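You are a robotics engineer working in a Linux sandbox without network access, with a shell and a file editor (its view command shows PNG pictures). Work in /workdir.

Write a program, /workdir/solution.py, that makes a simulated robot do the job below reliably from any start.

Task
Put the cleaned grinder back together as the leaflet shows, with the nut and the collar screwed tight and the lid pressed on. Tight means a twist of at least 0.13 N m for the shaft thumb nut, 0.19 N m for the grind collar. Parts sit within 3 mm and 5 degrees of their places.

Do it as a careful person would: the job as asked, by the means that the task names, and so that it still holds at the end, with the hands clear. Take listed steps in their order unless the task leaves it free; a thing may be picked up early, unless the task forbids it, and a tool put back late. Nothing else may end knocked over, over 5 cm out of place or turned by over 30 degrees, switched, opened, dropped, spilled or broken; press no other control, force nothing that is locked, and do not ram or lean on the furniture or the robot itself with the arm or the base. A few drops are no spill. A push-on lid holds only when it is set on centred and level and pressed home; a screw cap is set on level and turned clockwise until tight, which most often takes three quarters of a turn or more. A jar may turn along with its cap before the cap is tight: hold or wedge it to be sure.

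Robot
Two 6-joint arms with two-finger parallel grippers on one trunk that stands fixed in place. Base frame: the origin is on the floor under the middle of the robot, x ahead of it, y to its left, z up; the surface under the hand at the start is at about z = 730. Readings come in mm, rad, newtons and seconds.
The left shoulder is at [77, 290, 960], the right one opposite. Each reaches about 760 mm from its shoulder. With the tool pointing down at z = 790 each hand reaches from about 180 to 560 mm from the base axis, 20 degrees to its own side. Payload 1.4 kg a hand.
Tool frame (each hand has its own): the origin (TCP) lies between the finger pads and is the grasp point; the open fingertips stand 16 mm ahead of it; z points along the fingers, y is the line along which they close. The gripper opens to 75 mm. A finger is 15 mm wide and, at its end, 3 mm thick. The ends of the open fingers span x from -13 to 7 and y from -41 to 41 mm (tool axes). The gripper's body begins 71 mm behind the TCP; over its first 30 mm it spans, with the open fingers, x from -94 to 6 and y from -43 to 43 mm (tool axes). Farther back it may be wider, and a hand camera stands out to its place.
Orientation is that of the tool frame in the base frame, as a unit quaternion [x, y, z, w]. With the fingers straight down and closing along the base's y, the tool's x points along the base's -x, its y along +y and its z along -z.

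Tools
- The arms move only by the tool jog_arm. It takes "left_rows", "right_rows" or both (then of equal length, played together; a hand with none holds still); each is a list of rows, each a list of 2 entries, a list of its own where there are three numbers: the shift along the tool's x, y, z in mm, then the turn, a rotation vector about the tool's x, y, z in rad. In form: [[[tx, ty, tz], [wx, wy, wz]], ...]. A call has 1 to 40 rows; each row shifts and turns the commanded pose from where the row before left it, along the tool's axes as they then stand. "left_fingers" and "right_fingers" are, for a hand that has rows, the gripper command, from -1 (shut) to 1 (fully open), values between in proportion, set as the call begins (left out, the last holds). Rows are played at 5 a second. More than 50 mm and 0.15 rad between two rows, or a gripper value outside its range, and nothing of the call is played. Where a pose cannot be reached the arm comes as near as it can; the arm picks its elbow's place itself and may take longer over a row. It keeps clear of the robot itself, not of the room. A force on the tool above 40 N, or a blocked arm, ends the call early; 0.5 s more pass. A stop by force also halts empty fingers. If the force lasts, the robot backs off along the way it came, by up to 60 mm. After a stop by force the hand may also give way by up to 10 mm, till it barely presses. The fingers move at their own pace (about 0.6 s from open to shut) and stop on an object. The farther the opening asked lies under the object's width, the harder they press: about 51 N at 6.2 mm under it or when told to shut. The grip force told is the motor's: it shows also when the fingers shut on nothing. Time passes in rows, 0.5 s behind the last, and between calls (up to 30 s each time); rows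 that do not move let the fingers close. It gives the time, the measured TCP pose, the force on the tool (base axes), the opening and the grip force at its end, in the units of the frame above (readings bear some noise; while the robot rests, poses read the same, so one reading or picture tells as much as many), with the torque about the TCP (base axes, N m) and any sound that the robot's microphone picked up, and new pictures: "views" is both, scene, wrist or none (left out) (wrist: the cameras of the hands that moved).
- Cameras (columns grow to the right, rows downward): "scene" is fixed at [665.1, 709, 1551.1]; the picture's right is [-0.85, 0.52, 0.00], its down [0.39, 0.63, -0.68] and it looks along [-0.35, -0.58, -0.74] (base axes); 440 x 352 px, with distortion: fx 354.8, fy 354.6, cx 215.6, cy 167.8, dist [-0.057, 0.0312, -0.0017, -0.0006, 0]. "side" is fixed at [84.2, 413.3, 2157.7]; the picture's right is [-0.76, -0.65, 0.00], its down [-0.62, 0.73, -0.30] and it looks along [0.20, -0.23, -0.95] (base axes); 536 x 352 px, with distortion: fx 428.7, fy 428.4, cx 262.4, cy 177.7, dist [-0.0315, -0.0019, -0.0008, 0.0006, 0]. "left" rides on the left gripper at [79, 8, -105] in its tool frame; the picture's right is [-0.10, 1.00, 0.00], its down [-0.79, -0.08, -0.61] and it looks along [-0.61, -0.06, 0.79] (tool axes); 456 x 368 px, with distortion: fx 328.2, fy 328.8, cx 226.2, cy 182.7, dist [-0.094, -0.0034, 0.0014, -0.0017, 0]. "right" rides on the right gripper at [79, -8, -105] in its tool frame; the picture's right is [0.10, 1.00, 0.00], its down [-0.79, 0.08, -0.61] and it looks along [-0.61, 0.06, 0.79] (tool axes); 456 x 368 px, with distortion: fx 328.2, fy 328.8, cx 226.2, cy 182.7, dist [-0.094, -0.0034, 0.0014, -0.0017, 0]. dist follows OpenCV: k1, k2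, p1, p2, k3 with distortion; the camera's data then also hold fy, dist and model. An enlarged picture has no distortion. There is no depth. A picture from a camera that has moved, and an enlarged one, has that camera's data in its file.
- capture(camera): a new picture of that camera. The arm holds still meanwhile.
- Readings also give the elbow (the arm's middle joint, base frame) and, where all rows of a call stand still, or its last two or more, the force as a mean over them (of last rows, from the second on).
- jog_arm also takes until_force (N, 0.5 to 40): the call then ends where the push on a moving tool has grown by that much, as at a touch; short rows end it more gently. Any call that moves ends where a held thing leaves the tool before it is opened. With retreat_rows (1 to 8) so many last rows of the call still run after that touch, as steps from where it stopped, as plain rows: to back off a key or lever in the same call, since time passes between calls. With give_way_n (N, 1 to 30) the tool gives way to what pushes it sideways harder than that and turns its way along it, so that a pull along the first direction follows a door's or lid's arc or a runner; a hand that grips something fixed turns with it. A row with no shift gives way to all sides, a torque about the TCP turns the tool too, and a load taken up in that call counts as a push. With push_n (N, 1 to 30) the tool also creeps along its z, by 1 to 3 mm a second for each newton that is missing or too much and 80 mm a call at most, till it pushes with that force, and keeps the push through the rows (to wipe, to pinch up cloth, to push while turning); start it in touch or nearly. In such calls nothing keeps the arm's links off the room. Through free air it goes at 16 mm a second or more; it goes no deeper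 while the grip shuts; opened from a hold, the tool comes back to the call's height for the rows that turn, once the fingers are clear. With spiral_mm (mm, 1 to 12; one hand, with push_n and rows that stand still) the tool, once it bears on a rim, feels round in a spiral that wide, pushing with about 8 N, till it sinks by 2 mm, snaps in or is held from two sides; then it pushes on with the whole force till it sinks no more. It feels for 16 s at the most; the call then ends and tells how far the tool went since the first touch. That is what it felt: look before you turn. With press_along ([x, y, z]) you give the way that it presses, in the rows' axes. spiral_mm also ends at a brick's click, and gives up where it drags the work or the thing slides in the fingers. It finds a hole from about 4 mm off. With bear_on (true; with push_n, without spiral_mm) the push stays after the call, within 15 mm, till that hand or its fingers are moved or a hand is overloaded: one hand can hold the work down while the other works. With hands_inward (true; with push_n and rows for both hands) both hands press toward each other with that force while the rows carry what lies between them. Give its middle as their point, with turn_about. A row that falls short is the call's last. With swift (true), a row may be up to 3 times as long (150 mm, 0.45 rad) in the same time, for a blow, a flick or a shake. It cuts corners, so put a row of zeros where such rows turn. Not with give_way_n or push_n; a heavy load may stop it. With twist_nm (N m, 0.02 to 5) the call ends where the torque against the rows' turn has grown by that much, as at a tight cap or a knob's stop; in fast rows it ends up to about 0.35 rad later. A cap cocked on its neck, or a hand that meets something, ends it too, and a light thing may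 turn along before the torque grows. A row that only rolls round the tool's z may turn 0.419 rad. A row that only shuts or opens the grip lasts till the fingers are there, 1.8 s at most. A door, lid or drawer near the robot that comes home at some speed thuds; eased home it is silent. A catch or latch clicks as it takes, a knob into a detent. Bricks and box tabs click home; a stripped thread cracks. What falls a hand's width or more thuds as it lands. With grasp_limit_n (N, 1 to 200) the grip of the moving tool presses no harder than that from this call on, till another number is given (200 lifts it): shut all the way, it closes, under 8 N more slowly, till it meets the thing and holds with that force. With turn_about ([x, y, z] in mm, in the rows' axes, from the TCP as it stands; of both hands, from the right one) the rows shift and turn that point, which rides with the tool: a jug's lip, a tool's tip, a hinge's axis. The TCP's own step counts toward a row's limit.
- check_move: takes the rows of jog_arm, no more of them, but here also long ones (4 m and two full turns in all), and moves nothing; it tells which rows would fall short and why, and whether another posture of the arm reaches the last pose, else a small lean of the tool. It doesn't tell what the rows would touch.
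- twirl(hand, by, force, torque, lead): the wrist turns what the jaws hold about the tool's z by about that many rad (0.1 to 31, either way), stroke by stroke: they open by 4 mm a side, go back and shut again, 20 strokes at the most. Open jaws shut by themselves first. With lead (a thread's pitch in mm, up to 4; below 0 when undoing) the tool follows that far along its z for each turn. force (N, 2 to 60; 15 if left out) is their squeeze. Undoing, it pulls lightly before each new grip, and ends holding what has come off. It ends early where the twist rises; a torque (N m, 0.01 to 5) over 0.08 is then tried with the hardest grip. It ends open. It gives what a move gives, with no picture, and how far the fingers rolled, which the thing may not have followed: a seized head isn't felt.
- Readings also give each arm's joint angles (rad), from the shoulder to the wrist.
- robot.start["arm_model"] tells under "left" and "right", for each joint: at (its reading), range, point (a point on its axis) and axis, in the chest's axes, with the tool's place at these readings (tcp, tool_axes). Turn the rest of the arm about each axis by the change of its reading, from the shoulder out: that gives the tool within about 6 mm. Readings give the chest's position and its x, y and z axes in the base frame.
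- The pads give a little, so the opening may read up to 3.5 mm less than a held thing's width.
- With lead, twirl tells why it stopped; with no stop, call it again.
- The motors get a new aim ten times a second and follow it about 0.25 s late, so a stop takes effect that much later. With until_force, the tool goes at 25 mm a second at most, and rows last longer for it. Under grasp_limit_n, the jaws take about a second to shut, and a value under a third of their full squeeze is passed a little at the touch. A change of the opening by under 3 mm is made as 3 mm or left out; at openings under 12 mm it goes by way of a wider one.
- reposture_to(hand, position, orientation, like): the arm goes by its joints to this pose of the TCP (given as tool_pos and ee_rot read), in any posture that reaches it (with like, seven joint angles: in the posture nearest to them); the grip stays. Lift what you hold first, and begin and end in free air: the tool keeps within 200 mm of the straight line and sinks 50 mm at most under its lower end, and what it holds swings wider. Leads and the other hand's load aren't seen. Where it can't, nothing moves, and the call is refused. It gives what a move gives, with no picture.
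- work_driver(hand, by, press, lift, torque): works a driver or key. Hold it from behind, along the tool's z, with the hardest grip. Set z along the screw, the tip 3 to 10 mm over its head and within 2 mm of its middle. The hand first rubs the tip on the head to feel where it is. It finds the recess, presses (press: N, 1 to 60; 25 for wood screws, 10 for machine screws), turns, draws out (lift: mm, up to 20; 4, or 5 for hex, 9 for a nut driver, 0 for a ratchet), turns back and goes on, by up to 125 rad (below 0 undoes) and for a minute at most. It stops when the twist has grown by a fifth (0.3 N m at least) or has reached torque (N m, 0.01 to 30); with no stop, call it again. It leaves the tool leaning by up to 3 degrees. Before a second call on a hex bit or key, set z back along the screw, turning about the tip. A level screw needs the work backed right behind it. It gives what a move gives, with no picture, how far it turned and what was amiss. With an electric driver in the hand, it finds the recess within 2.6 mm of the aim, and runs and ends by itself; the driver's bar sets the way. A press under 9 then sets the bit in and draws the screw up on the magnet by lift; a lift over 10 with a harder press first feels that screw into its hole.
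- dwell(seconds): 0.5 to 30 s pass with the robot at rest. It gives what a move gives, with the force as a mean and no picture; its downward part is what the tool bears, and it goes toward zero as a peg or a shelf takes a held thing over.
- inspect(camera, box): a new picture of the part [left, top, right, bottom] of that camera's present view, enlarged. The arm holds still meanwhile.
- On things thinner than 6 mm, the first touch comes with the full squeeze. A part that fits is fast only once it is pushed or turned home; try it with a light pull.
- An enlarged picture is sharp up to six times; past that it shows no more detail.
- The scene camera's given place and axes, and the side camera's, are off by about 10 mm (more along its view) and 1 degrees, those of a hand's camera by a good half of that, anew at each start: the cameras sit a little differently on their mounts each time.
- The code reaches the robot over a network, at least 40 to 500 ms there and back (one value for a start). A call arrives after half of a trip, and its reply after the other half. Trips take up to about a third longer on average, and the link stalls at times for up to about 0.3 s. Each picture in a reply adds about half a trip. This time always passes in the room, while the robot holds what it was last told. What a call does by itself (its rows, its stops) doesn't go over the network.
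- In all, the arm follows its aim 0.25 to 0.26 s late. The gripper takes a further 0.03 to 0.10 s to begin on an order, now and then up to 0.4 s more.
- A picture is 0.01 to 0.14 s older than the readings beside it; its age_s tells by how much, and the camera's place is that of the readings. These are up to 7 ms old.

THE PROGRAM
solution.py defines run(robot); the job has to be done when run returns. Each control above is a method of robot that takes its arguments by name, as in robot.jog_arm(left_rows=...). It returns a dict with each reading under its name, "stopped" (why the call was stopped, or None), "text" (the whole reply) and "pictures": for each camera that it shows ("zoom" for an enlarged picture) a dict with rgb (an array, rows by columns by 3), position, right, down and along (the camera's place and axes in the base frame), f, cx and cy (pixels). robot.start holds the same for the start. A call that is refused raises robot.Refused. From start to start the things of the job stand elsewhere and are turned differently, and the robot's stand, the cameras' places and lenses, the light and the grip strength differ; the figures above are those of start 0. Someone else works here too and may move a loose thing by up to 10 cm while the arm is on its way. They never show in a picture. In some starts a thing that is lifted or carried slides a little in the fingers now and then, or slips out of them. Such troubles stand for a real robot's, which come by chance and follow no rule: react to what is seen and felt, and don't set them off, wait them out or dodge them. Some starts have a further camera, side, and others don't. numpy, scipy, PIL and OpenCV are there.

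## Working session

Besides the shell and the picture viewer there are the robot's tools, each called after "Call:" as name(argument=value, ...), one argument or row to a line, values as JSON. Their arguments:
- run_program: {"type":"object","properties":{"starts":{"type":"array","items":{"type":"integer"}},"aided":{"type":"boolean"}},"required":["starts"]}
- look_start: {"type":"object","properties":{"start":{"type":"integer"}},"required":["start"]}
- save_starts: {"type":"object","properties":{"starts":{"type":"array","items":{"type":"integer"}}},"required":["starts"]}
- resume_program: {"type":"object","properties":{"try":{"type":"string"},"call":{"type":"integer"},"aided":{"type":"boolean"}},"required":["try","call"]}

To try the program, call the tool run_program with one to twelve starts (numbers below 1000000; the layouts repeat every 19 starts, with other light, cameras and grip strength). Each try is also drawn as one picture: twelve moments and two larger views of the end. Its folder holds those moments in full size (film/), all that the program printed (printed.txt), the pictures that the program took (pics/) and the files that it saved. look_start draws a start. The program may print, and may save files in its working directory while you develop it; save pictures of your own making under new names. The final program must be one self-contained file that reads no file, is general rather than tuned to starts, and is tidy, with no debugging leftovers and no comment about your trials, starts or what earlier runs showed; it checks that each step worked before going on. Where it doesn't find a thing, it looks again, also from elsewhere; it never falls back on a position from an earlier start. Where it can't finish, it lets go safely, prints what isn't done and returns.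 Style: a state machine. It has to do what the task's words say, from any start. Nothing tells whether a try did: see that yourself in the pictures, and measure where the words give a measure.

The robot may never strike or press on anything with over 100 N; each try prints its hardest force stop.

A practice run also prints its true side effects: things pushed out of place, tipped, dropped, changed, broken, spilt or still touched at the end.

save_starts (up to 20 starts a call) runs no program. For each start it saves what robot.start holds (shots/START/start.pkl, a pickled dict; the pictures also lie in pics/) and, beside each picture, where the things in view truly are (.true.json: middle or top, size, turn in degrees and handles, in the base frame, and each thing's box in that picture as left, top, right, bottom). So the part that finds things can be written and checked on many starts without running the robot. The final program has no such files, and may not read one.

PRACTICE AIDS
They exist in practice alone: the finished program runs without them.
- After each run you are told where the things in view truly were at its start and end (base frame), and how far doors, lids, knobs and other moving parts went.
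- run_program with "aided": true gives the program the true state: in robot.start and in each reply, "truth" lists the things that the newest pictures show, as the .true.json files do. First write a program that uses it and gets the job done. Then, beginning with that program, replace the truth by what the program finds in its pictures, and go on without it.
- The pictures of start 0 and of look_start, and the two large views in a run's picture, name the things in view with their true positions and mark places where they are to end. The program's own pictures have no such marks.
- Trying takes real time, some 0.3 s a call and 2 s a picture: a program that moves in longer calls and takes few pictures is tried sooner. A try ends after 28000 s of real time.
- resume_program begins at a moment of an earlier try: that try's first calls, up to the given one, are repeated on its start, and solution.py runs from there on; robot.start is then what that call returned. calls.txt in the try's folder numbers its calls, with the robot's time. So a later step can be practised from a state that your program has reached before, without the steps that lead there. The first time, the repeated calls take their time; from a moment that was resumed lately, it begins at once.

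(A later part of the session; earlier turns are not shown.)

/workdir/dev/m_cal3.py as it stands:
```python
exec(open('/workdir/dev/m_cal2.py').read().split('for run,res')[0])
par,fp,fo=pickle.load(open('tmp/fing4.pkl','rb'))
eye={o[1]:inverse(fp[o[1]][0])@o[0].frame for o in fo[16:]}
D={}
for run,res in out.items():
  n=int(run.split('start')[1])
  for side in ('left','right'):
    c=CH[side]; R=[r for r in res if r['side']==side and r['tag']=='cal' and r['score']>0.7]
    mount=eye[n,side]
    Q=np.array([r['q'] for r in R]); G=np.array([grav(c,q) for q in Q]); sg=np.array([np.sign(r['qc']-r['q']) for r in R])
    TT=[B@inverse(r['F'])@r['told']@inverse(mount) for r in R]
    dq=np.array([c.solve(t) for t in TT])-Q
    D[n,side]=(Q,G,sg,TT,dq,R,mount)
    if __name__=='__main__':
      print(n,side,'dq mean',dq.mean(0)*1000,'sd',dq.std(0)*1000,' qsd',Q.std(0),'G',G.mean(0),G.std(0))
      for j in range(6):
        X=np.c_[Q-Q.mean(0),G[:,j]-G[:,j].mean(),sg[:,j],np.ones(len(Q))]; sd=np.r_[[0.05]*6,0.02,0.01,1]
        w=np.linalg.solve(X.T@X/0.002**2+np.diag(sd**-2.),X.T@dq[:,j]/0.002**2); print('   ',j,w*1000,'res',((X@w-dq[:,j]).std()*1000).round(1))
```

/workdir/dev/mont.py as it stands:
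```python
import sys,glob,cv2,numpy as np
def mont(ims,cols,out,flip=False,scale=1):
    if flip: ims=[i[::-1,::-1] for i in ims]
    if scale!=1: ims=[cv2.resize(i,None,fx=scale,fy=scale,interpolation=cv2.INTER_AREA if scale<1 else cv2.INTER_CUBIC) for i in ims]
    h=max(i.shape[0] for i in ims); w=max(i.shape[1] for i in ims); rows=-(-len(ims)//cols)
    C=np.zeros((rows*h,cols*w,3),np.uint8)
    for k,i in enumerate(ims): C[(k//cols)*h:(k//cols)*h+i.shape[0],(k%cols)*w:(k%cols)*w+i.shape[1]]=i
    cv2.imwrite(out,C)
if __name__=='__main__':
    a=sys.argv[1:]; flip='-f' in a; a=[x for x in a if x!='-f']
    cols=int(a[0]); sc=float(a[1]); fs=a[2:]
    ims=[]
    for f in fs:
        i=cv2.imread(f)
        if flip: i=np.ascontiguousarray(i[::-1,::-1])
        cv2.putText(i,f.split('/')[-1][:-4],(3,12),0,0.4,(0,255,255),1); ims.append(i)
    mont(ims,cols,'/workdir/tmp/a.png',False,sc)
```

```bash
cd /workdir; cat src/b_shape.py src/c_models.py
```

```text
# ---------------------------------------------------------------- solid models

def polygon_distance(outline, points):
    """Signed distance of plane points from a polygon, below zero inside."""
    a, b = outline, np.roll(outline, -1, axis=0)
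    nearest = np.full(points.shape[:-1], np.inf)
    inside = np.zeros(points.shape[:-1], bool)
    for p, q in zip(a, b):
        along, rel = q - p, points - p
        share = np.clip(rel @ along / max(along @ along, 1e-12), 0, 1)
        nearest = np.minimum(nearest, np.linalg.norm(rel - share[..., None] * along, axis=-1))
        if along[1]:
            inside ^= ((p[1] > points[..., 1]) != (q[1] > points[..., 1])) & \
                      (rel[..., 0] < rel[..., 1] * along[0] / along[1])
    return np.where(inside, -nearest, nearest)


class Section:
    """A polygon's signed distance, as a table."""

    CELL, BORDER = 0.25, 6.0

    def __init__(self, outline):
        self.outline = np.array(outline, float)
        self.low = self.outline.min(axis=0) - self.BORDER
        self.high = self.outline.max(axis=0) + self.BORDER
        self.table = None

    def distance(self, a, b):
        if self.table is None:
            axes = [np.arange(lo, hi + self.CELL, self.CELL) for lo, hi in zip(self.low, self.high)]
            self.table = polygon_distance(self.outline, np.stack(np.meshgrid(*axes, indexing="ij"), -1))
        near_a, near_b = np.clip(a, self.low[0], self.high[0]), np.clip(b, self.low[1], self.high[1])
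        rows = ((near_a - self.low[0]) / self.CELL + 0.5).astype(int)
        columns = ((near_b - self.low[1]) / self.CELL + 0.5).astype(int)
        return self.table[rows, columns] + np.hypot(a - near_a, b - near_b)


class Shape:
    """A rigid thing: solids for hiding and colliding, and edges that show in pictures."""

    def __init__(self, spacing=1.5):
        self.spacing = spacing
        self.solids, self.flanks = [], []
        self.points, self.tangents = np.zeros((0, 3)), np.zeros((0, 3))
        self.low, self.high = np.full(3, np.inf), np.full(3, -np.inf)

    def solid(self, distance, low, high):
        self.solids.append((distance, np.array(low, float), np.array(high, float)))
        self.low, self.high = np.minimum(self.low, low), np.maximum(self.high, high)

    def edge(self, points, tangents):
        self.points = np.vstack([self.points, points])
        self.tangents = np.vstack([self.tangents, unit(tangents)])

    def count(self, length):
        return max(2, round(length / self.spacing))

    def line(self, start, end):
        start, end = np.array(start, float), np.array(end, float)
        n = self.count(norm(end - start))
        self.edge(start + (np.arange(n)[:, None] + 0.5) / n * (end - start), np.tile(end - start, (n, 1)))

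    def circle(self, radius, z, centre=(0, 0), arc=(0, 2 * math.pi)):
        n = self.count(max(radius, 4) * (arc[1] - arc[0]))
        angles = arc[0] + (np.arange(n) + 0.5) / n * (arc[1] - arc[0])
        c, s = np.cos(angles), np.sin(angles)
        self.edge(np.c_[centre[0] + radius * c, centre[1] + radius * s, np.full(n, z)], np.c_[-s, c, 0 * c])

    def lathe(self, profile, rims=(), sides=(), centre=(0, 0), arc=(0, 2 * math.pi)):
        """A turned solid.  Rims are the profile's corners that show, sides the stretches that give an outline."""
        section = Section([(r if r else -20, z) for r, z in profile])
        middle, half = (arc[0] + arc[1]) / 2, (arc[1] - arc[0]) / 2

        def distance(p):
            x, y = p[..., 0] - centre[0], p[..., 1] - centre[1]
            radius = np.hypot(x, y)
            result = section.distance(radius, p[..., 2])
            if half < 3.14:
                beyond = np.abs(wrap(np.arctan2(y, x) - middle)) - half
                result = np.maximum(result, radius * np.sin(np.clip(beyond, -1.5, 1.5)))
            return result

        (_, foot), (wide, top) = np.min(profile, axis=0), np.max(profile, axis=0)
        self.solid(distance, (centre[0] - wide, centre[1] - wide, foot), (centre[0] + wide, centre[1] + wide, top))
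        for i in rims:
            self.circle(*profile[i], centre, arc)
        for i in sides:
            self.flanks.append((np.array(centre, float), profile[i], profile[i + 1], middle, half))

    def prism(self, outline, foot, top, frame=np.eye(4), levels=(), corners=()):
        """An outline drawn up along z; it shows at the given levels and upright at the given corners."""
        section, back = Section(outline), inverse(frame)

        def distance(p):
            p = apply(back, p)
            flat = section.distance(p[..., 0], p[..., 1])
            rise = np.maximum(foot - p[..., 2], p[..., 2] - top)
            return np.where((flat > 0) & (rise > 0), np.hypot(flat, rise), np.maximum(flat, rise))

        ends = apply(frame, [(x, y, z) for x, y in outline for z in (foot, top)])
        self.solid(distance, ends.min(axis=0), ends.max(axis=0))
        for z in levels:
            for a, b in zip(outline, list(outline[1:]) + [outline[0]]):
                self.line(*apply(frame, [(*a, z), (*b, z)]))
        for i in corners:
            self.line(*apply(frame, [(*outline[i], foot), (*outline[i], top)]))

    def box(self, xs, ys, zs, frame=np.eye(4), shown=True):
        outline = [(xs[0], ys[0]), (xs[1], ys[0]), (xs[1], ys[1]), (xs[0], ys[1])]
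        self.prism(outline, *zs, frame, zs if shown else (), range(4) if shown else ())

    def hull(self, corners):
        """The convex solid with these corners."""
        planes = np.unique(ConvexHull(corners).equations.round(6), axis=0)
        self.solid(lambda p: (p @ planes[:, :3].T + planes[:, 3]).max(axis=-1),
                   np.min(corners, axis=0), np.max(corners, axis=0))

    def path(self, corners):
        for start, end in zip(corners, corners[1:]):
            self.line(start, end)

    def distance(self, points, within=6.0):
        """Signed distance of points from the thing, cut off at `within`."""
        result = np.full(len(points), float(within))
        near = np.nonzero(((points > self.low - within) & (points < self.high + within)).all(axis=1))[0]
        points = points[near]
        for distance, low, high in self.solids if len(near) else ():
            close = ((points > low - within) & (points < high + within)).all(axis=1)
            if close.any():
                result[near[close]] = np.minimum(result[near[close]], distance(points[close]))
        return result

    def edges_from(self, eye):
        """Points and tangents of the edges and of the outline seen from a place."""
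        points, tangents = [self.points], [self.tangents]
        for centre, (r0, z0), (r1, z1), middle, half in self.flanks:
            away = eye[:2] - centre
            cosine = (r0 + (r1 - r0) / (z1 - z0) * (eye[2] - z0)) / max(norm(away), 1e-6)
            n = self.count(math.hypot(r1 - r0, z1 - z0))
            for sign in (-1, 1) if abs(cosine) < 0.95 else ():
                angle = heading(away) + sign * math.acos(cosine)
                if abs(wrap(angle - middle)) <= half:
                    out = np.array([math.cos(angle), math.sin(angle)])
                    start, end = np.append(centre + r0 * out, z0), np.append(centre + r1 * out, z1)
                    points.append(start + (np.arange(n)[:, None] + 0.5) / n * (end - start))
                    tangents.append(np.tile(unit(end - start), (n, 1)))
        return np.vstack(points), np.vstack(tangents)

    def hides(self, points, eye, margin=-0.3):
        """Which points the thing hides from a place; all in its own frame."""
        rays = eye - points
        lengths = np.linalg.norm(rays, axis=1)
        rays = rays / lengths[:, None]
        with np.errstate(divide="ignore", invalid="ignore"):
            a, b = (self.low - max(margin, 0) - points) / rays, (self.high + max(margin, 0) - points) / rays
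        enter = np.maximum(np.nanmax(np.minimum(a, b), axis=1), 0.3)
        leave = np.minimum(np.nanmin(np.maximum(a, b), axis=1), lengths)
        hidden = np.zeros(len(points), bool)
        live = np.nonzero(enter < leave)[0]
        travelled = enter[live]
        while len(live):
            room = self.distance(points[live] + travelled[:, None] * rays[live], 8.0) - margin
            hidden[live[room < 0]] = True
            travelled = travelled + np.maximum(room, 0.7)
            going = (room >= 0) & (travelled < leave[live])
            live, travelled = live[going], travelled[going]
        return hidden


# ---------------------------------------------------------------- the hand, the grinder and its parts

TABLE, BOARD = 730.0, 740.0
TURN = 2 * math.pi

# Sections of a finger: z, front x, back x, and from half the opening out: pad, front edge, back edge.
FINGER = np.array([(16.0, 6.95, -3.3, -0.57, 2.8, 2.8), (-10.55, 7.0, -27.85, 0.89, 7.65, 6.6),
                   (-34.0, 7.2, -49.5, 2.18, 17.15, 14.1), (-52.4, 7.45, -70.0, 3.2, 24.6, 21.0),
                   (-70.2, 7.9, -85.0, 4.2, 24.0, 21.0)])
HAND_BALLS = np.array([(x, y, -86, 19) for x in (-80, -55, -30, -6) for y in (-44, -22, 0, 22, 44)] +
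                      [(-44, 0, -115, 35), (-44, 0, -150, 35), (-85, 0, -118, 28),
                       (82, 0, -110, 28), (50, 0, -132, 16), (15, 0, -148, 16)], float)
PAD = np.array([2.0, 0.0, 12.0])


@functools.lru_cache(64)
def hand_shape(gap):
    """The gripper, with the edges that its own camera sees."""
    shape = Shape()
    for side in (1, -1):
        levels = [[(x, side * (gap / 2 + y), z) for x, y in ((front, pad), (front, thick), (back, thin), (back, pad))]
                  for z, front, back, pad, thick, thin in FINGER]
        for lower, upper in zip(levels, levels[1:]):
            shape.hull(lower + upper)
        shape.path([level[1] for level in levels])
        shape.path([level[3] for level in levels[:3]])
        shape.edge(np.linspace(levels[0][0], levels[0][1], 8)[1:-1], [(0, 1, 0)] * 6)
    shape.box((-96, 11), (-62, 62), (-101, -66), shown=False)
    shape.lathe([(0, -200), (30, -200), (30, -101), (0, -101)], centre=(-44, 0))
    return shape


@functools.lru_cache(64)
def hand_balls(gap):
    """The gripper as balls (x, y, z, radius) for testing room; they grow with the distance from the tips."""
    balls = []
    for z in (16, 13, 10, 6, 2, -3, -9, -16, -24, -33, -43, -54, -66):
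        front, back, pad, thick, thin = (np.interp(-z, -FINGER[:, 0], FINGER[:, k]) for k in range(1, 6))
        for share in np.linspace(0, 1, 2 + int((front - back) / (3.5 + 0.15 * (16 - z)))):
            for y in (pad, thick + share * (thin - thick)):
                balls += [(front + share * (back - front), side * (gap / 2 + y), z, 0.035 * (16 - z)) for side in (1, -1)]
    return np.vstack([balls, HAND_BALLS])


def turned(profile, sides=(), rims=None):
    shape = Shape(1.0)
    shape.lathe(profile, [i for i, (r, _) in enumerate(profile) if r] if rims is None else rims, sides)
    return shape


def rounded(x, half_x, half_y, radius):
    """Outline of a rectangle with round corners whose middle is at (x, 0)."""
    return [(x + sx * (half_x - radius) + radius * math.cos(angle), sy * (half_y - radius) + radius * math.sin(angle))
            for k, (sx, sy) in enumerate(((1, 1), (-1, 1), (-1, -1), (1, -1)))
            for angle in np.linspace(k, k + 1, 5) * TURN / 4]


SLOTS = [TURN / 6, TURN / 2, -TURN / 6]


def body_shape():
    """Origin under the shaft, x toward the cup."""
    shape = Shape(1.5)
    floor, top, inner, outer = 129.3, 149.5, 29.7, 39.7
    shape.lathe([(0, floor), (4, floor), (4, 172.2), (3, 174), (0, 174)], (1, 2, 3), (1,))
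    wall = [(inner, floor), (inner, top), (outer, top), (outer, floor)]
    for slot in SLOTS:
        arc = (slot + 17 * DEG, slot + 103 * DEG)
        shape.lathe(wall, (0, 1, 2), (2,), arc=arc)
        for angle in arc:
            shape.path(apply(spin(z=angle), [(r, 0, z) for r, z in wall + wall[:1]]))
        shape.lathe([(0, floor), (2.23, floor), (2.23, 137.7), (1.26, 138.7), (0, 138.7)], (1, 3), (1,),
                    centre=(35 * math.cos(slot), 35 * math.sin(slot)))
    shape.lathe([(0, 23.1), (42.4, 23.1), (42.4, 125.6), (41.3, 127), (41.3, floor), (0, floor)], (1, 2, 3, 4), (1,))
    shape.box((39, 54.5), (-12, 12), (97.6, 115.4))
    shape.path([(45.5, -8.8, 115.4), (51.9, -8.8, 115.4), (51.9, 8.8, 115.4), (45.5, 8.8, 115.4), (45.5, -8.8, 115.4)])
    shape.lathe([(27.9, 23.1), (27.9, 25.1), (32.1, 25.1), (32.1, 23.1)], range(4), centre=(89.9, 0))
    shape.prism(rounded(38.7, 90, 55, 21.3), 8.5, 23.1, levels=(8.5, 23.1))
    shape.box((-40, 117), (-44, 44), (0, 8.5), shown=False)
    return shape


def chute_shape():
    """Origin in the spout's mouth, x away from the tower."""
    shape = turned([(8, 0), (11, 0), (11, 37.7), (9.2, 39.9), (0, 39.9), (0, 25), (8, 25)], (1,), (0, 1, 2))
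    shape.circle(9.2, 39.9, arc=(-2.3, 2.3))
    shape.prism([(-6.3, -10.6), (-39.6, -10.6), (-39.6, 10.6), (-6.3, 10.6)], 26, 39.7, corners=range(4))
    for z in (26, 39.7):
        shape.path([(-6.3, -10.6, z), (-39.6, -10.6, z), (-39.6, 10.6, z), (-6.3, 10.6, z)])
    shape.box((-38.5, -33.5), (-8, 8), (13, 26))
    return shape


def sweeper_shape():
    shape = turned([(4.5, 0), (19.5, 0), (19.5, 2.6), (8.6, 2.6), (8.6, 12), (4.5, 12)], (3,))
    for k in range(3):
        shape.box((8.6, 19.2), (-0.85, 0.85), (2.6, 5.3), spin(z=k * TURN / 3))
    return shape


def carrier_shape():
    shape = turned([(21.3, 0), (29, 0), (29, 24), (26.1, 24), (25, 22.7), (25, 6.9), (21.3, 6.9)], (1,))
    for k in range(3):
        shape.box((28.5, 39.3), (-5.4, 5.4), (9.2, 12.8), spin(z=k * TURN / 3))
    return shape


def guard_shape():
    shape = turned([(17.6, 0), (21.5, 0), (21.5, 6), (17.6, 6)])
    shape.lathe([(0, 0), (10.8, 0), (10.8, 6), (6.2, 6), (6.2, 28), (4.5, 30), (0, 30)], range(1, 6), (3,))
    for k in range(2):
        shape.box((10.8, 17.6), (-1.7, 1.7), (0, 6), spin(z=k * TURN / 2))
    return shape


def board_shape():
    """Origin in the middle of its top, y along its length."""
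    shape = Shape(6.0)
    shape.prism(rounded(0, 160, 420, 12), TABLE - BOARD, 0, levels=(0,))
    return shape


SHAPES = {
    "body": body_shape(),
    "cup": turned([(0, 0), (26.5, 0), (26.5, 58), (24.3, 58), (24.3, 3.4), (0, 3.4)], (1,)),
    "chute": chute_shape(),
    "sweeper": sweeper_shape(),
    "cone": turned([(4.3, 0), (14.5, 0), (9.2, 17), (4.3, 17)], (1,)),
    "spacer": turned([(4.3, 0), (8, 0), (8, 4), (4.3, 4)], (1,)),
    "nut": turned([(4.3, 0), (9, 0), (9, 12), (4.3, 12)], (1,)),
    "spring": turned([(3.05, 0), (4.5, 0), (4.5, 14), (3.05, 14)], (1,)),
    "carrier": carrier_shape(),
    "ring": turned([(17, 0), (23.5, 0), (23.5, 22), (20.3, 22)], (1,), (1, 2, 3)),
    "collar": turned([(40.5, 0), (43.5, 0), (43.5, 25.5), (27.7, 26.3), (27.7, 45), (22.2, 45), (22.2, 28),
                      (18.4, 28), (18.4, 24.6), (40.5, 24.6)], (1, 3)),
    "guard": guard_shape(),
    "hopper": turned([(18.7, 0), (22, 0), (22, 7), (28.5, 7), (28.5, 36), (25.8, 36), (25.8, 22), (18.7, 11.7)],
                     (3,), (0, 1, 3, 4, 5, 7)),
    "bellows": turned([(22.5, 0), (25, 0), (25, 6), (27.8, 6), (28, 38), (22.5, 38)], (3,), (0, 1, 3, 4, 5)),
    "lid": turned([(0, 0), (22, 0), (22, 7), (28.5, 7), (28.5, 16), (26.5, 18), (0, 18)], (3,), (1, 3, 4, 5)),
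}
```

```bash
cd /workdir; cat src/d_vision.py src/e_belief.py
```

```text
# ---------------------------------------------------------------- pictures and model fitting

def sample(image, uv):
    """Bilinear samples of an image at points whose last axis is (column, row)."""
    flat = np.ascontiguousarray(uv, np.float32).reshape(-1, 2)
    padded = np.vstack([flat, np.zeros((-len(flat) % 256 + 256, 2), np.float32)]).reshape(-1, 256, 2)
    values = cv2.remap(image, padded, None, cv2.INTER_LINEAR, borderMode=cv2.BORDER_REPLICATE)
    return values.reshape(-1, *image.shape[2:])[:len(flat)].reshape(*uv.shape[:-1], *image.shape[2:])


class View:
    """An undistorted picture with its camera's pose: x to the right, y down, z along the view."""

    BINS = 8

    def __init__(self, picture, frame=None):
        self.rgb, self.f = picture["rgb"], picture["f"]
        self.middle = np.array([picture["cx"], picture["cy"]])
        axes = np.array([picture["right"], picture["down"], picture["along"]]).T
        self.told = pose(Rotation.from_matrix(axes).as_matrix(), picture["position"])
        self.frame = self.told if frame is None else frame
        self.size = np.array(self.rgb.shape[1::-1])
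        self.tone = cv2.GaussianBlur(np.log(self.rgb.astype(np.float32) + 30) * 100, (0, 0), 0.7)
        self.covers = []
        self.responses = {}

    @property
    def eye(self):
        return self.frame[:3, 3]

    def project(self, points):
        local = apply(inverse(self.frame), points)
        return self.middle + self.f * local[..., :2] / np.maximum(local[..., 2:], 1e-3)

    def ray(self, uv):
        flat = (np.asarray(uv, float) - self.middle) / self.f
        return unit(np.concatenate([flat, np.ones_like(flat[..., :1])], -1) @ self.frame[:3, :3].T)

    def ground(self, uv, z):
        ray = self.ray(uv)
        return self.eye + ray * ((z - self.eye[2]) / ray[..., 2:])

    def holds(self, uv, border=2):
        return ((uv >= border) & (uv <= self.size - 1 - border)).all(axis=-1)

    def scale(self, point):
        """Pixels to the millimetre at a point."""
        return self.f / max((point - self.eye) @ self.frame[:3, 2], 1.0)

    def covered(self, points, covers=()):
        """Which points lie behind the things given as (shape, pose, margin)."""
        hidden = np.zeros(len(points), bool)
        for shape, frame, margin in [*self.covers, *covers]:
            back = inverse(frame)
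            hidden[~hidden] = shape.hides(apply(back, points[~hidden]), apply(back, self.eye), margin)
        return hidden

    def normals(self, points, tangents):
        uv = self.project(points)
        along = self.project(points + 0.05 * tangents) - uv
        return uv, unit(along)[:, ::-1] * (1, -1), np.linalg.norm(along, axis=1) / 0.05

    def edges(self, shape, frame, covers=(), border=2):
        """The shape's edges that show, in its own frame."""
        eye = apply(inverse(frame), self.eye)
        points, tangents = shape.edges_from(eye)
        placed = apply(frame, points)
        uv, _, stretch = self.normals(placed, tangents @ frame[:3, :3].T)
        keep = self.holds(uv, border) & (stretch > 0.3 * self.scale(frame[:3, 3]))
        keep[keep] = ~shape.hides(points[keep], eye)
        keep[keep] = ~self.covered(placed[keep], covers)
        return points[keep], tangents[keep]

    def response(self, shrink):
        """For each direction, how much edge there is at or next to each pixel of the shrunk picture."""
        if shrink not in self.responses:
            tone = cv2.GaussianBlur(self.tone, (0, 0), 0.3 + 0.25 * shrink)
            dx, dy = (cv2.Sobel(tone, cv2.CV_32F, *order, scale=1 / 8) for order in ((1, 0), (0, 1)))
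            xx, yy, xy = (dx * dx).mean(axis=2), (dy * dy).mean(axis=2), (dx * dy).mean(axis=2)
            strength = np.sqrt(xx + yy)
            angle = 0.5 * np.arctan2(2 * xy, xx - yy)
            grid = np.stack(np.meshgrid(*map(np.arange, self.size)), -1)
            across = np.stack([np.cos(angle), np.sin(angle)], -1)
            crest = (strength >= sample(strength, grid + across)) & (strength >= sample(strength, grid - across))
            strength = crest * strength ** 2 / (strength ** 2 + 2.5 ** 2)
            maps = []
            for k in range(self.BINS):
                layer = strength * np.maximum(np.cos(2 * angle - 2 * math.pi * k / self.BINS), 0) ** 3
                layer = cv2.dilate(layer.astype(np.float32), np.ones((shrink | 1, shrink | 1)))[::shrink, ::shrink]
                layer = np.maximum(layer, 0.7 * cv2.dilate(layer, np.ones((3, 3))))
                maps.append(layer - 0.6 * cv2.blur(layer, (13, 13)))
            self.responses[shrink] = np.array(maps)
        return self.responses[shrink]

    def slide(self, points, tangents, reach, shrink=2):
        """Score of edges for each shift in the picture of up to `reach` pixels, and the shifts."""
        maps = self.response(shrink)
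        r = max(1, round(reach / shrink))
        uv, normal, _ = self.normals(points, tangents)
        bins = np.round(np.arctan2(normal[:, 1], normal[:, 0]) / math.pi * self.BINS).astype(int) % self.BINS
        total = np.zeros((2 * r + 1, 2 * r + 1), np.float32)
        for (u, v), k in zip(np.round(uv / shrink).astype(int).tolist(), bins.tolist()):
            left, top = max(u - r, 0), max(v - r, 0)
            patch = maps[k, top:max(v + r + 1, 0), left:max(u + r + 1, 0)]
            total[top - v + r:top - v + r + patch.shape[0], left - u + r:left - u + r + patch.shape[1]] += patch
        return total / max(len(uv), 12), np.arange(-r, r + 1) * shrink

    def crests(self, uv, normal, reach):
        """Offsets along the normals at which the colour changes most, and how clear each is."""
        steps = np.arange(-reach - 1.5, reach + 2)
        tangent = normal[:, ::-1] * (1, -1)
        grid = (uv[:, None, None] + steps[:, None, None] * normal[:, None, None]
                + np.array([-1.5, 0, 1.5])[:, None] * tangent[:, None, None])
        profile = sample(self.tone, grid).mean(axis=2)
        slope = np.sqrt((np.diff(profile, axis=1) ** 2).mean(axis=2))
        before, here, after = slope[:, :-2], slope[:, 1:-1], slope[:, 2:]
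        crest = (here > before) & (here >= after)
        offsets = steps[1:-2] + 0.5 + 0.5 * (before - after) / np.minimum(before - 2 * here + after, -1e-6) * crest
        return offsets, crest * here ** 2 / (here ** 2 + 3.0 ** 2)


def match(view, points, tangents, width):
    """For each edge point: its normal in the picture, the offset to the likeliest crest, and its weight."""
    uv, normal, _ = view.normals(points, tangents)
    offsets, clear = view.crests(uv, normal, math.ceil(2.5 * width))
    weights = clear * np.exp(-0.5 * (offsets / width) ** 2)
    best = weights.argmax(axis=1)
    rows = np.arange(len(uv))
    return normal, offsets[rows, best], weights[rows, best] * view.holds(uv)


class Fit:
    """A shape's pose as fitted to a picture; `info` is what the picture alone tells about it."""

    def __init__(self, frame, score, count, info):
        self.frame, self.score, self.count, self.info = frame, score, count, info


def refine(view, shape, frame, spread, prior=None, covers=(), widths=(4, 2.5, 1.6, 1.1)):
    """Fit a shape's pose to the edges in a picture.

    The pose is drawn toward `prior`, with the given spreads of its six freedoms (or their information matrix).
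    """
    prior = frame if prior is None else prior
    spread = np.asarray(spread, float)
    stiffness = np.diag(spread ** -2.0) if spread.ndim == 1 else spread
    info = np.zeros((6, 6))
    for stage, width in enumerate(widths):
        if stage in (0, len(widths) - 2):
            points, tangents = view.edges(shape, frame, covers)
            if len(points) < 8:
                return Fit(frame, 0.0, len(points), info)
        for _ in range(3):
            placed = apply(frame, points)
            normal, offset, weight = match(view, placed, tangents @ frame[:3, :3].T, width)
            local = apply(inverse(view.frame), placed)
            pull = np.c_[normal, -(normal * local[:, :2]).sum(axis=1) / local[:, 2]] * (view.f / local[:, 2:])
            pull = pull @ view.frame[:3, :3].T @ frame[:3, :3]
            jacobian = np.c_[pull, np.cross(points, pull)]
            weight = weight * min(1, 60 / len(points)) / max(0.6 * width, 0.8) ** 2
            info = jacobian.T @ (jacobian * weight[:, None])
            off = inverse(prior) @ frame
            step = np.linalg.solve(info + stiffness,
                                   jacobian.T @ (weight * offset) - stiffness @ np.r_[off[:3, 3], rotvec(off)])
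            frame = frame @ twist(step)
    score = match(view, apply(frame, points), tangents @ frame[:3, :3].T, widths[-1])[2].mean()
    return Fit(frame, float(score), len(points), info)


def search(view, shape, guesses, reach, covers=(), keep=3, level=False):
    """The likeliest poses among guesses that may each be off by `reach` mm across the view.

    With `level` they are moved in their own height, else at their distance from the camera.
    """
    found = []
    for frame in guesses:
        points, tangents = view.edges(shape, frame, covers, border=-1000)
        if len(points) < 8:
            continue
        every = max(1, len(points) // 160)
        points, tangents = apply(frame, points[::every]), tangents[::every] @ frame[:3, :3].T
        middle = points.mean(axis=0)
        scale = view.scale(middle)
        total, shifts = view.slide(points, tangents, reach * scale, int(np.clip(round(0.7 * scale), 1, 3)))
        rows, columns = np.nonzero(total == cv2.dilate(total, np.ones((7, 7))))
        for i in np.argsort(-total[rows, columns])[:keep]:
            uv = view.project(middle) + (shifts[columns[i]], shifts[rows[i]])
            ray = view.ray(uv)
            if level:
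                place = view.ground(uv, middle[2])
            else:
                place = view.eye + ray * view.f / scale / (ray @ view.frame[:3, 2])
            found.append((float(total[rows[i], columns[i]]), shift(*(place - middle)) @ frame))
    return [frame for _, frame in sorted(found, key=lambda item: -item[0])[:keep]]


# ---------------------------------------------------------------- what is known, and how well

def adjoint(frame):
    """Takes a small shift and turn in a frame's own axes to those of the frame that it is given in."""
    turn, place = frame[:3, :3], frame[:3, 3]
    result = np.zeros((6, 6))
    result[:3, :3] = result[3:, 3:] = turn
    result[:3, 3:] = np.cross(place, turn.T).T
    return result


def untwist(frame):
    return np.r_[frame[:3, 3], rotvec(frame)]


def variance(spread):
    return np.diag(np.square(np.asarray(spread, float)))


class Belief:
    """One Kalman filter over the errors of both arms and cameras and the poses of all things."""

    def __init__(self):
        self.mean, self.cov = np.zeros(0), np.zeros((0, 0))

    def add(self, mean, spread):
        span = slice(len(self.mean), len(self.mean) + len(mean))
        self.mean, self.cov = np.r_[self.mean, mean], linalg.block_diag(self.cov, variance(spread))
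        return span

    def rewrite(self, span, jacobian, noise):
        """The errors in a span become this mix of the present ones, with some fresh noise."""
        cross = jacobian @ self.cov
        own = cross @ jacobian.T + noise
        self.cov[span], self.cov[:, span] = cross, cross.T
        self.cov[span, span] = own

    def fade(self, span, kept, spread):
        """A drifting error keeps only a share of itself."""
        self.mean[span] *= kept
        self.rewrite(span, kept * np.eye(len(self.mean))[span], (1 - kept ** 2) * variance(spread))

    def constrain(self, jacobian, miss, spread):
        """Learn that a mix of the errors should grow by `miss`."""
        cross = jacobian @ self.cov
        gain = np.linalg.solve(cross @ jacobian.T + variance(spread), cross).T
        self.mean = self.mean + gain @ miss
        self.cov = self.cov - gain @ cross

    def doubt(self, thing, origin):
        """Covariance of one pose as seen from another."""
        jacobian = thing.jacobian_from(origin)
        return jacobian @ self.cov @ jacobian.T

    def observe(self, thing, camera, seen, info, noise):
        """Take in a pose, seen from a camera, that was fitted under this filter's own prediction plus `noise`."""
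        start = self.mean.copy()
        for _ in range(3):
            jacobian = thing.jacobian_from(camera)
            cross = jacobian @ self.cov
            total = cross @ jacobian.T + noise
            miss = untwist(inverse(thing.frame) @ camera.frame @ seen) + jacobian @ (self.mean - start)
            self.mean = start + cross.T @ np.linalg.solve(total, miss)
        cov = self.cov - cross.T @ np.linalg.solve(np.eye(6) + info @ total, info) @ cross
        self.cov = (cov + cov.T) / 2


class Thing:
    """Something with an uncertain pose, in the room or fixed to a holder."""

    def __init__(self, belief, kind, local, spread, holder=None):
        self.belief, self.kind, self.anchor, self.holder = belief, kind, local, holder
        self.span = belief.add(np.zeros(6), spread)

    @property
    def shape(self):
        return SHAPES[self.kind]

    @property
    def local(self):
        return self.anchor @ twist(self.belief.mean[self.span])

    @property
    def frame(self):
        return self.holder.frame @ self.local if self.holder else self.local

    @property
    def middle(self):
        return apply(self.frame, (self.shape.low + self.shape.high) / 2)

    def jacobian(self):
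        """How the pose, in its own axes, depends on the filter's errors."""
        result = np.eye(len(self.belief.mean))[self.span]
        return result + adjoint(inverse(self.local)) @ self.holder.jacobian() if self.holder else result

    def jacobian_from(self, origin):
        if origin is None:
            return self.jacobian()
        return self.jacobian() - adjoint(inverse(self.frame) @ origin.frame) @ origin.jacobian()

    def put(self, frame, spread, holder=None):
        """Forget the old pose for this one."""
        self.holder, self.anchor = holder, inverse(holder.frame) @ frame if holder else frame
        self.belief.mean[self.span] = 0
        self.belief.rewrite(self.span, np.zeros((6, len(self.belief.mean))), variance(spread))

    def hand_over(self, holder, spread):
        """From now on it is fixed to another holder; it may have shifted by `spread` meanwhile."""
        frame, jacobian = self.frame, self.jacobian_from(holder)
        self.holder, self.anchor = holder, inverse(holder.frame) @ frame if holder else frame
        self.belief.mean[self.span] = 0
        self.belief.rewrite(self.span, jacobian, variance(spread))

    def loosen(self, spread):
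        self.hand_over(self.holder, spread)
```

```bash
cd /workdir; cat dev/x0.py; cat dev/m_cal4.py; cat dev/m_cal2.py | head -60; cat dev/meas.py | head -80
```

```text
import pickle,time
np.set_printoptions(precision=2,suppress=True,linewidth=200)
class A:
    def __init__(s,robot,side):
        s.r=robot; s.side=side; s.c=Chain(robot.start['arm_model'][side],np.array([0,0,960.])); s.read(robot.start); s.cmd=s.T.copy(); s.log=[]
    def read(s,o):
        s.o=o; s.T=pose(Rotation.from_quat(o[s.side+'_ee_rot']).as_matrix(),o[s.side+'_tool_pos']); s.q=np.array(o[s.side+'_joint angles'])[s.c.JOINTS]
    def play(s,poses,still=2,fingers=None,quiet=False,**k):
        rows=[];c=s.cmd
        for P in poses:
            d=inverse(c)@P; rows.append([d[:3,3].tolist(),rotvec(d).tolist()]); c=P
        rows+=[[[0,0,0],[0,0,0]]]*still
        kw={s.side+'_rows':rows}
        if fingers is not None: kw[s.side+'_fingers']=fingers
        o=s.r.jog_arm(**kw,**k); s.read(o); s.cmd=c
        d,a=gap_between(c,s.T)
        if o['stopped'] or d>12 or a>0.05:
            print('RESYNC',c[:3,3],d,a,[l for l in o['text'].split('\n') if not l.startswith(('left_','right_','chest','time'))],o['stopped']); s.cmd=s.T.copy()
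        if not quiet or o['stopped']: print(s.side,'go',c[:3,3],'err',s.T[:3,3]-c[:3,3],'rot',rotvec(s.T@inverse(c))/DEG,'F',o[s.side+'_contact_force'],'stop',o['stopped'],'t',o['time'])
        return o
    def go(s,T,step=40,**k):
        d,a=gap_between(s.cmd,T); n=int(max(1,np.ceil(d/step),np.ceil(a/0.13)))
        ps=[between(s.cmd,T,(i+1)/n) for i in range(n)]
        if min(s.c.slack(s.c.solve(p)) for p in ps[len(ps)//2:])<0.02: print('UNREACHABLE',T[:3,3]); return None
        return s.play(ps,**k)
    def shot(s,box=None,tag='',cam=None):
        cam=cam or s.side
        o=s.r.capture(camera=cam) if box is None else s.r.inspect(camera=cam,box=[int(b) for b in box])
        P=list(o['pictures'].values())[0]
        s.log.append(dict(pic=P,q=s.q.copy(),T=s.T.copy(),cmd=s.cmd.copy(),qc=s.c.solve(s.cmd),side=s.side,cam=cam,truth=o.get('truth'),tag=tag,box=box,gap=s.o[s.side+'_finger_gap']))
        return P
def proj(P,X):
    d=np.array(X,float)-P['position']; return np.array([P['cx']+P['f']*(d@P['right'])/(d@P['along']),P['cy']+P['f']*(d@P['down'])/(d@P['along'])])
CAM={'left':(np.array([79,8,-105.]),np.array([-0.61,-0.06,0.79]),np.array([-0.79,-0.08,-0.61])),'right':(np.array([79,-8,-105.]),np.array([-0.61,0.06,0.79]),np.array([-0.79,0.08,-0.61]))}
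def look(a,X,size,dist=220,yaw=0,pitch=0,up=0.25,tag='',wide=True):
    c,al,dn=CAM[a.side]; T=hand_down((0,0,0),yaw*DEG,pitch*DEG); d=unit(al-up*dn)
    T[:3,3]=np.array(X,float)-T[:3,:3]@(c+d*dist)
    if a.go(T,quiet=True) is None: return
    P=a.shot([0,0,456,368],tag=tag+':wide')
    if size:
        u=proj(P,X); h=size/2*328/dist+16
        if 0<u[0]<456 and 0<u[1]<368: a.shot([max(0,u[0]-h*1.24),max(0,u[1]-h),min(456,u[0]+h*1.24),min(368,u[1]+h)],tag=tag)
def TR(robot,name):
    return [np.array(t['centre']) for t in robot.start['truth'] if t['name']==name]
__name__='x'
exec(open('/workdir/dev/m_cal3.py').read())
def tw(w,p,at): return np.r_[np.cross(w,at-p),w]
sets=[]
for (n,side),(Q,G,sg,TT,dq,R,mount) in D.items():
    c=CH[side]; F={}; y=[]; q0=np.array([0,0,0,0,0,np.median(dq[:,5])])
    for q,g,s,t,r in zip(Q,G,sg,TT,R):
        P,A,T=c.links(q+q0); at=apply(B,(0,0,140)); E=t@inverse(T)
        y.append(np.r_[apply(E,at)-at,rotvec(E)]+tw(A[5],P[5],at)*q0[5])
        J=[tw(A[j],P[j],at) for j in range(6)]; f={}
        f['off1']=J[:1]; f['off23']=J[1:3]; f['off456']=J[3:]
        f['k23']=[J[j]*g[j] for j in (1,2)]; f['k45']=[J[j]*g[j] for j in (3,4)]
        f['bl1']=[J[0]*s[0]]; f['bl']=[J[j]*s[j] for j in range(1,6)]
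        f['gain123']=[J[j]*(q[j]-Q[:,j].mean()) for j in range(3)]; f['gain456']=[J[j]*(q[j]-Q[:,j].mean()) for j in range(3,6)]
        f['baseT']=[np.r_[e,0,0,0] for e in np.eye(3)]; f['baseR']=[tw(e,P[0],at) for e in np.eye(3)[:2]]
        f['len']=[np.r_[unit(P[2]-P[1]),0,0,0],np.r_[unit(P[3]-P[2]),0,0,0]]
        f['lat']=[np.r_[A[1],0,0,0]]; f['len1']=[np.r_[np.cross(A[1],UP),0,0,0]]
        f['wristT']=[np.r_[A[4],0,0,0],np.r_[np.cross(A[4],A[3]),0,0,0],np.r_[np.cross(A[4],A[5]),0,0,0]]
        f['tilt']=[tw(unit(np.cross(A[1],UP)),P[1],at),tw(unit(P[2]-P[1]),P[2],at),tw(np.cross(unit(P[2]-P[1]),A[1]),P[2],at),tw(unit(P[3]-P[2]),P[3],at),tw(np.cross(unit(P[3]-P[2]),A[1]),P[3],at),tw(np.cross(A[4],A[3]),P[4],at),tw(np.cross(A[4],A[5]),P[5],at)]
        f['mountT']=[np.r_[e,0,0,0] for e in T[:3,:3].T]; f['mountR']=[tw(e,T[:3,3],at) for e in T[:3,:3].T[:2]]
        f['scale']=[np.r_[(T@mount)[:3,3]-at,0,0,0]]
        f['bodyT']=f['baseT']; f['bodyR']=[tw(UP,B[:3,3]+B[:3,0]*38.7,at)]
        for k in f: F.setdefault(k,[]).append(np.array(f[k]).T)
    sets.append((np.ravel(y),{k:np.vstack(v) for k,v in F.items()},(n,side)))
init=dict(off1=.02,off23=.02,off456=.04,k23=.002,k45=.01,bl1=.002,bl=.001,gain123=.005,gain456=.005,baseT=3,baseR=.005,len=2,lat=2,len1=2,wristT=1,tilt=.003,mountT=1,mountR=.003,scale=.005,nT=.4,nR=.002)
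fixed=dict(bodyT=.4,bodyR=.004); keys=list(init)
def nll(z,show=False):
    s={**dict(zip(keys,np.exp(z))),**fixed}; tot=0
    for y,F,name in sets:
        X=np.hstack([F[k]*s[k] for k in F]); nz=np.tile([s['nT']]*3+[s['nR']]*3,len(y)//6); X=X/nz[:,None]; yy=y/nz
        H=X.T@X+np.eye(X.shape[1]); w=np.linalg.solve(H,X.T@yy)
        tot+=0.5*(yy@yy-w@X.T@yy+np.linalg.slogdet(H)[1])+np.log(nz).sum()
        if show:
            i=0; print(name,((yy-X@w)*nz).reshape(-1,6).std(0)*[1,1,1,57,57,57])
            for k in F:
                n=F[k].shape[1]; v=w[i:i+n]*s[k]; i+=n
                if abs(w[i-n:i]).max()>0.3: print('    ',k,v*(1000 if s[k]<0.2 and init.get(k,1)<0.2 else 1),end='')
            print()
    return tot
r=optimize.minimize(nll,np.log([init[k] for k in keys]),method='L-BFGS-B',bounds=[(np.log(init[k])-5,np.log(init[k])+3) for k in keys])
print({k:float('%.2g'%v) for k,v in zip(keys,np.exp(r.x))},nll(r.x,True))
exec(open('/workdir/dev/meas.py').read())
out=pickle.load(open('/workdir/tmp/cal.pkl','rb'))
d=pickle.load(open('/workdir/shots/0/start.pkl','rb'))
B=shift(377,-5,827)@spin(z=math.pi)@shift(-38.7,0,-87)
CH={s:Chain(d['arm_model'][s],np.array([0,0,960.])) for s in ('left','right')}
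def grav(c,q):
    P,A,T=c.links(q); ms=[(1.47,0.5*(P[1]+P[2]),1),(0.98,0.55*P[2]+0.45*P[3],2),(0.47,0.5*(P[3]+apply(T,c.wrist)),3),(0.4,apply(T,c.wrist),4),(0.7,apply(T,(-44,0,-100)),5)]
    return np.array([sum(m*np.cross(x-P[j],(0,0,-9.81e-3))@A[j] for m,x,k in ms if k>=j) for j in range(6)])
for run,res in out.items():
  for side in ('left','right'):
    c=CH[side]; R=[r for r in res if r['side']==side and r['tag']=='cal' and r['score']>0.7]
    mount=inverse(R[0]['T'])@R[0]['told']
    G=np.array([grav(c,r['q']) for r in R]); Q=[c.solve(r['T']) for r in R]
    sg=np.array([np.sign(r['qc']-r['q']) for r in R])
    def model(x,i):
        q=Q[i]+x[:6]+x[6:12]*G[i]+x[25:31]*sg[i]
        return twist(x[19:25])@c.forward(q)@twist(x[12:18])@mount
    def resid(x,sd):
        o=[]
        for i,r in enumerate(R):
            M=inverse(r['told'])@r['F']; M=M@shift(z=140); M[:3,3]*=1+x[18]
            e=inverse(B@shift(z=140))@model(x,i)@M
            o.append(np.r_[e[:3,3]/1.5,rotvec(e)/0.006])
        return np.r_[np.ravel(o),x/sd]
    for name,sd in [('off+cam',[.05]*6+[1e-6]*6+[6]*3+[.01]*3+[1e-6]+[1e-4]*3+[1e-6]*3+[1e-6]*6),('+grav',[.05]*6+[1e-6,.01,.01,.03,.03,1e-6]+[6]*3+[.01]*3+[1e-6]+[1e-4]*3+[1e-6]*3+[1e-6]*6),
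       ('+scale+bl',[.05]*6+[1e-6,.01,.01,.03,.03,1e-6]+[6]*3+[.01]*3+[.02]+[1]*3+[1e-3]*3+[1e-2]*6),('all',[.05]*6+[1e-6,.01,.01,.03,.03,1e-6]+[6]*3+[.04]*3+[.02]+[5]*3+[2e-2]*3+[1e-2]*6)]:
        sd=np.array(sd); s=optimize.least_squares(lambda y:resid(y*sd,sd),np.zeros(31),method='lm'); x=s.x*sd; e=s.fun[:-31].reshape(-1,6)
        print(run[-7:],side,len(R),name,'rms',e.std(0)*[1.5,1.5,1.5,.006/DEG,.006/DEG,.006/DEG])
        if name[:2] in ('+s','al'): print('    off',x[:6]/DEG,'k',x[6:12]*1000,'cam',x[12:15],x[15:18]/DEG,'scale%',round(x[18]*100,2),'base',x[19:22],x[22:25]/DEG,'bl',x[25:]*1000)
  print('G',G.mean(0),G.std(0))
  for mode in ('plain','uni','dither'):
    R=[r for r in res if r['tag']==mode]
    rd=np.array([r['T'][:3,3]-r['cmd'][:3,3] for r in R]); tr=np.array([(B@inverse(r['F'])@r['T'])[:3,3]-r['cmd'][:3,3] for r in R])
    print(mode,'read-cmd',rd.std(0),'true-cmd',tr.std(0),'true-read',(tr-rd).std(0),'q',(np.array([r['q']-r['qc'] for r in R])*1000).mean(0),(np.array([r['q']-r['qc'] for r in R])*1000).std(0))
import pickle,glob,sys,time
from scipy import optimize
sys.path.insert(0,'/workdir/dev')
from mont import mont
for f in ('a_geom','b_shape','d_vision'): exec(open(f'/workdir/src/{f}.py').read())
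np.set_printoptions(precision=2,suppress=True,linewidth=200)
def getlog(n): return pickle.load(open(glob.glob('/workdir/runs/%03d*'%n)[0]+'/log.pkl','rb'))
def draw(view,items,k=2,label='',covers=()):
    im=cv2.resize(np.ascontiguousarray(view.rgb[...,::-1]),None,fx=k,fy=k,interpolation=cv2.INTER_CUBIC)
    for n,(shape,frame) in enumerate(items):
        p,t=view.edges(shape,frame,covers)
        for u in view.project(apply(frame,p)):
            cv2.circle(im,tuple(((u+0.5)*k*16-8).astype(int)),int(16*max(0.5,k/2)),[(0,255,0),(255,0,255),(255,255,0),(0,0,255)][n%4],-1,cv2.LINE_AA,4)
    im=np.ascontiguousarray(im[::-1,::-1]); cv2.putText(im,label,(3,14),0,0.5,(0,255,255),1)
    return im
def truth_pose(e,name,k=0):
    t=[t for t in e['truth'] if t['name']==name][k]
    return shift(*t['centre'])@spin(z=t['yaw']*DEG)@shift(z=-t['size'][2]/2),t
def optimise(build,par,free,obs,spread,rounds=6,widths=(3,2,1.5,1.2,1.1,1.1),hold=3.0):
    """obs: list of [view, frame, prior]; joint fit of the poses and the shape's numbers."""
    par=dict(par); p0=dict(par)
    for rd in range(rounds):
        w=widths[min(rd,len(widths)-1)]
        S=build(par); cnt=[]
        orig=Shape.count
        def rec(self,l): n=orig(self,l); cnt.append(n); return n
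        Shape.count=rec; build(par); n0=len(cnt); Shape.count=orig
        alts=[]
        for k in free:
            it=iter(cnt[:n0]); Shape.count=lambda self,l: next(it)
            alts.append(build({**par,k:par[k]+1e-3})); Shape.count=orig
        H=np.eye(len(free))/hold**2; g=np.array([(p0[k]-par[k])/hold**2 for k in free]); sc=[]
        for o in obs:
            v=o[0]; fit=refine(v,S,o[1],spread,o[2],widths=(w*1.5,w)); o[1]=F=fit.frame; sc.append(fit.score)
            eye=apply(inverse(F),v.eye); c2=[]
            def rec2(self,l): n=orig(self,l); c2.append(n); return n
            Shape.count=rec2; P,T=S.edges_from(eye); Shape.count=orig
            keep=v.holds(v.project(apply(F,P)))&~S.hides(P,eye)&~v.covered(apply(F,P))
            D=[]
            for A in alts:
                it=iter(c2); Shape.count=lambda self,l: next(it,2); P2=A.edges_from(eye)[0]; Shape.count=orig
                D.append((P2-P)[keep]/1e-3 if len(P2)==len(P) else 0*P[keep])
            P,T=P[keep],T[keep]; X=apply(F,P)
            nrm,off,wt=match(v,X,T@F[:3,:3].T,w); loc=apply(inverse(v.frame),X)
            pull=np.c_[nrm,-(nrm*loc[:,:2]).sum(1)/loc[:,2]]*(v.f/loc[:,2:]); pull=pull@v.frame[:3,:3].T@F[:3,:3]
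            Jp=np.c_[pull,np.cross(P,pull)]; Jm=np.array([(d*pull).sum(1) for d in D]).T
            wt=wt*0.5
            K=np.diag(np.array(spread,float)**-2); offp=inverse(o[2])@F
            A=Jp.T@(Jp*wt[:,None])+K; B=Jp.T@(Jm*wt[:,None]); gp=Jp.T@(wt*off)-K@np.r_[offp[:3,3],rotvec(offp)]
            H+=Jm.T@(Jm*wt[:,None])-B.T@np.linalg.solve(A,B); g+=Jm.T@(wt*off)-B.T@np.linalg.solve(A,gp)
        d=np.linalg.solve(H,g)
        for k,x in zip(free,d): par[k]+=x
    print('scores',np.array(sc))
    sd=np.sqrt(np.diag(np.linalg.inv(H)))
    print(' '.join('%s=%.2f(%.2f)'%(k,par[k],s) for k,s in zip(free,sd)))
    return par

def frozen(fn,counts=None):
    """run fn with Shape.count recorded (counts None) or replayed"""
    orig=Shape.count; rec=[]
    if counts is None:
        def c(self,l): n=orig(self,l); rec.append(n); return n
    else:
        it=iter(counts); c=lambda self,l: next(it,2)
    Shape.count=c
    try: r=fn()
    finally: Shape.count=orig
    return r,rec
def optimise2(build,par,free,obs,poses,widths=(4,3,2,1.5,1.2,1.1,1.1),hold=3.0,quiet=False):
    """obs: (view,key,extra[,offset]); poses: key->[frame,prior,spread]; build(par,extra)."""
    par=dict(par); p0=dict(par); keys=list(poses); nf=len(free); N=nf+6*len(keys)
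    hold=np.array([hold.get(k,hold['*']) if isinstance(hold,dict) else hold for k in free],float)
    for w in widths:
        H=np.zeros((N,N)); g=np.zeros(N); H[:nf,:nf]=np.diag(hold**-2.); g[:nf]=[(p0[k]-par[k])/h**2 for k,h in zip(free,hold)]
        for i,k in enumerate(keys):
            F,P0,sp=poses[k]; K=np.diag(np.array(sp,float)**-2); o=inverse(P0)@F; s=slice(nf+6*i,nf+6*i+6)
            H[s,s]+=K; g[s]-=K@np.r_[o[:3,3],rotvec(o)]
        cache={}; sc=[]
        for o in obs:
            v,key,extra=o[:3]; F=poses[key][0]
```

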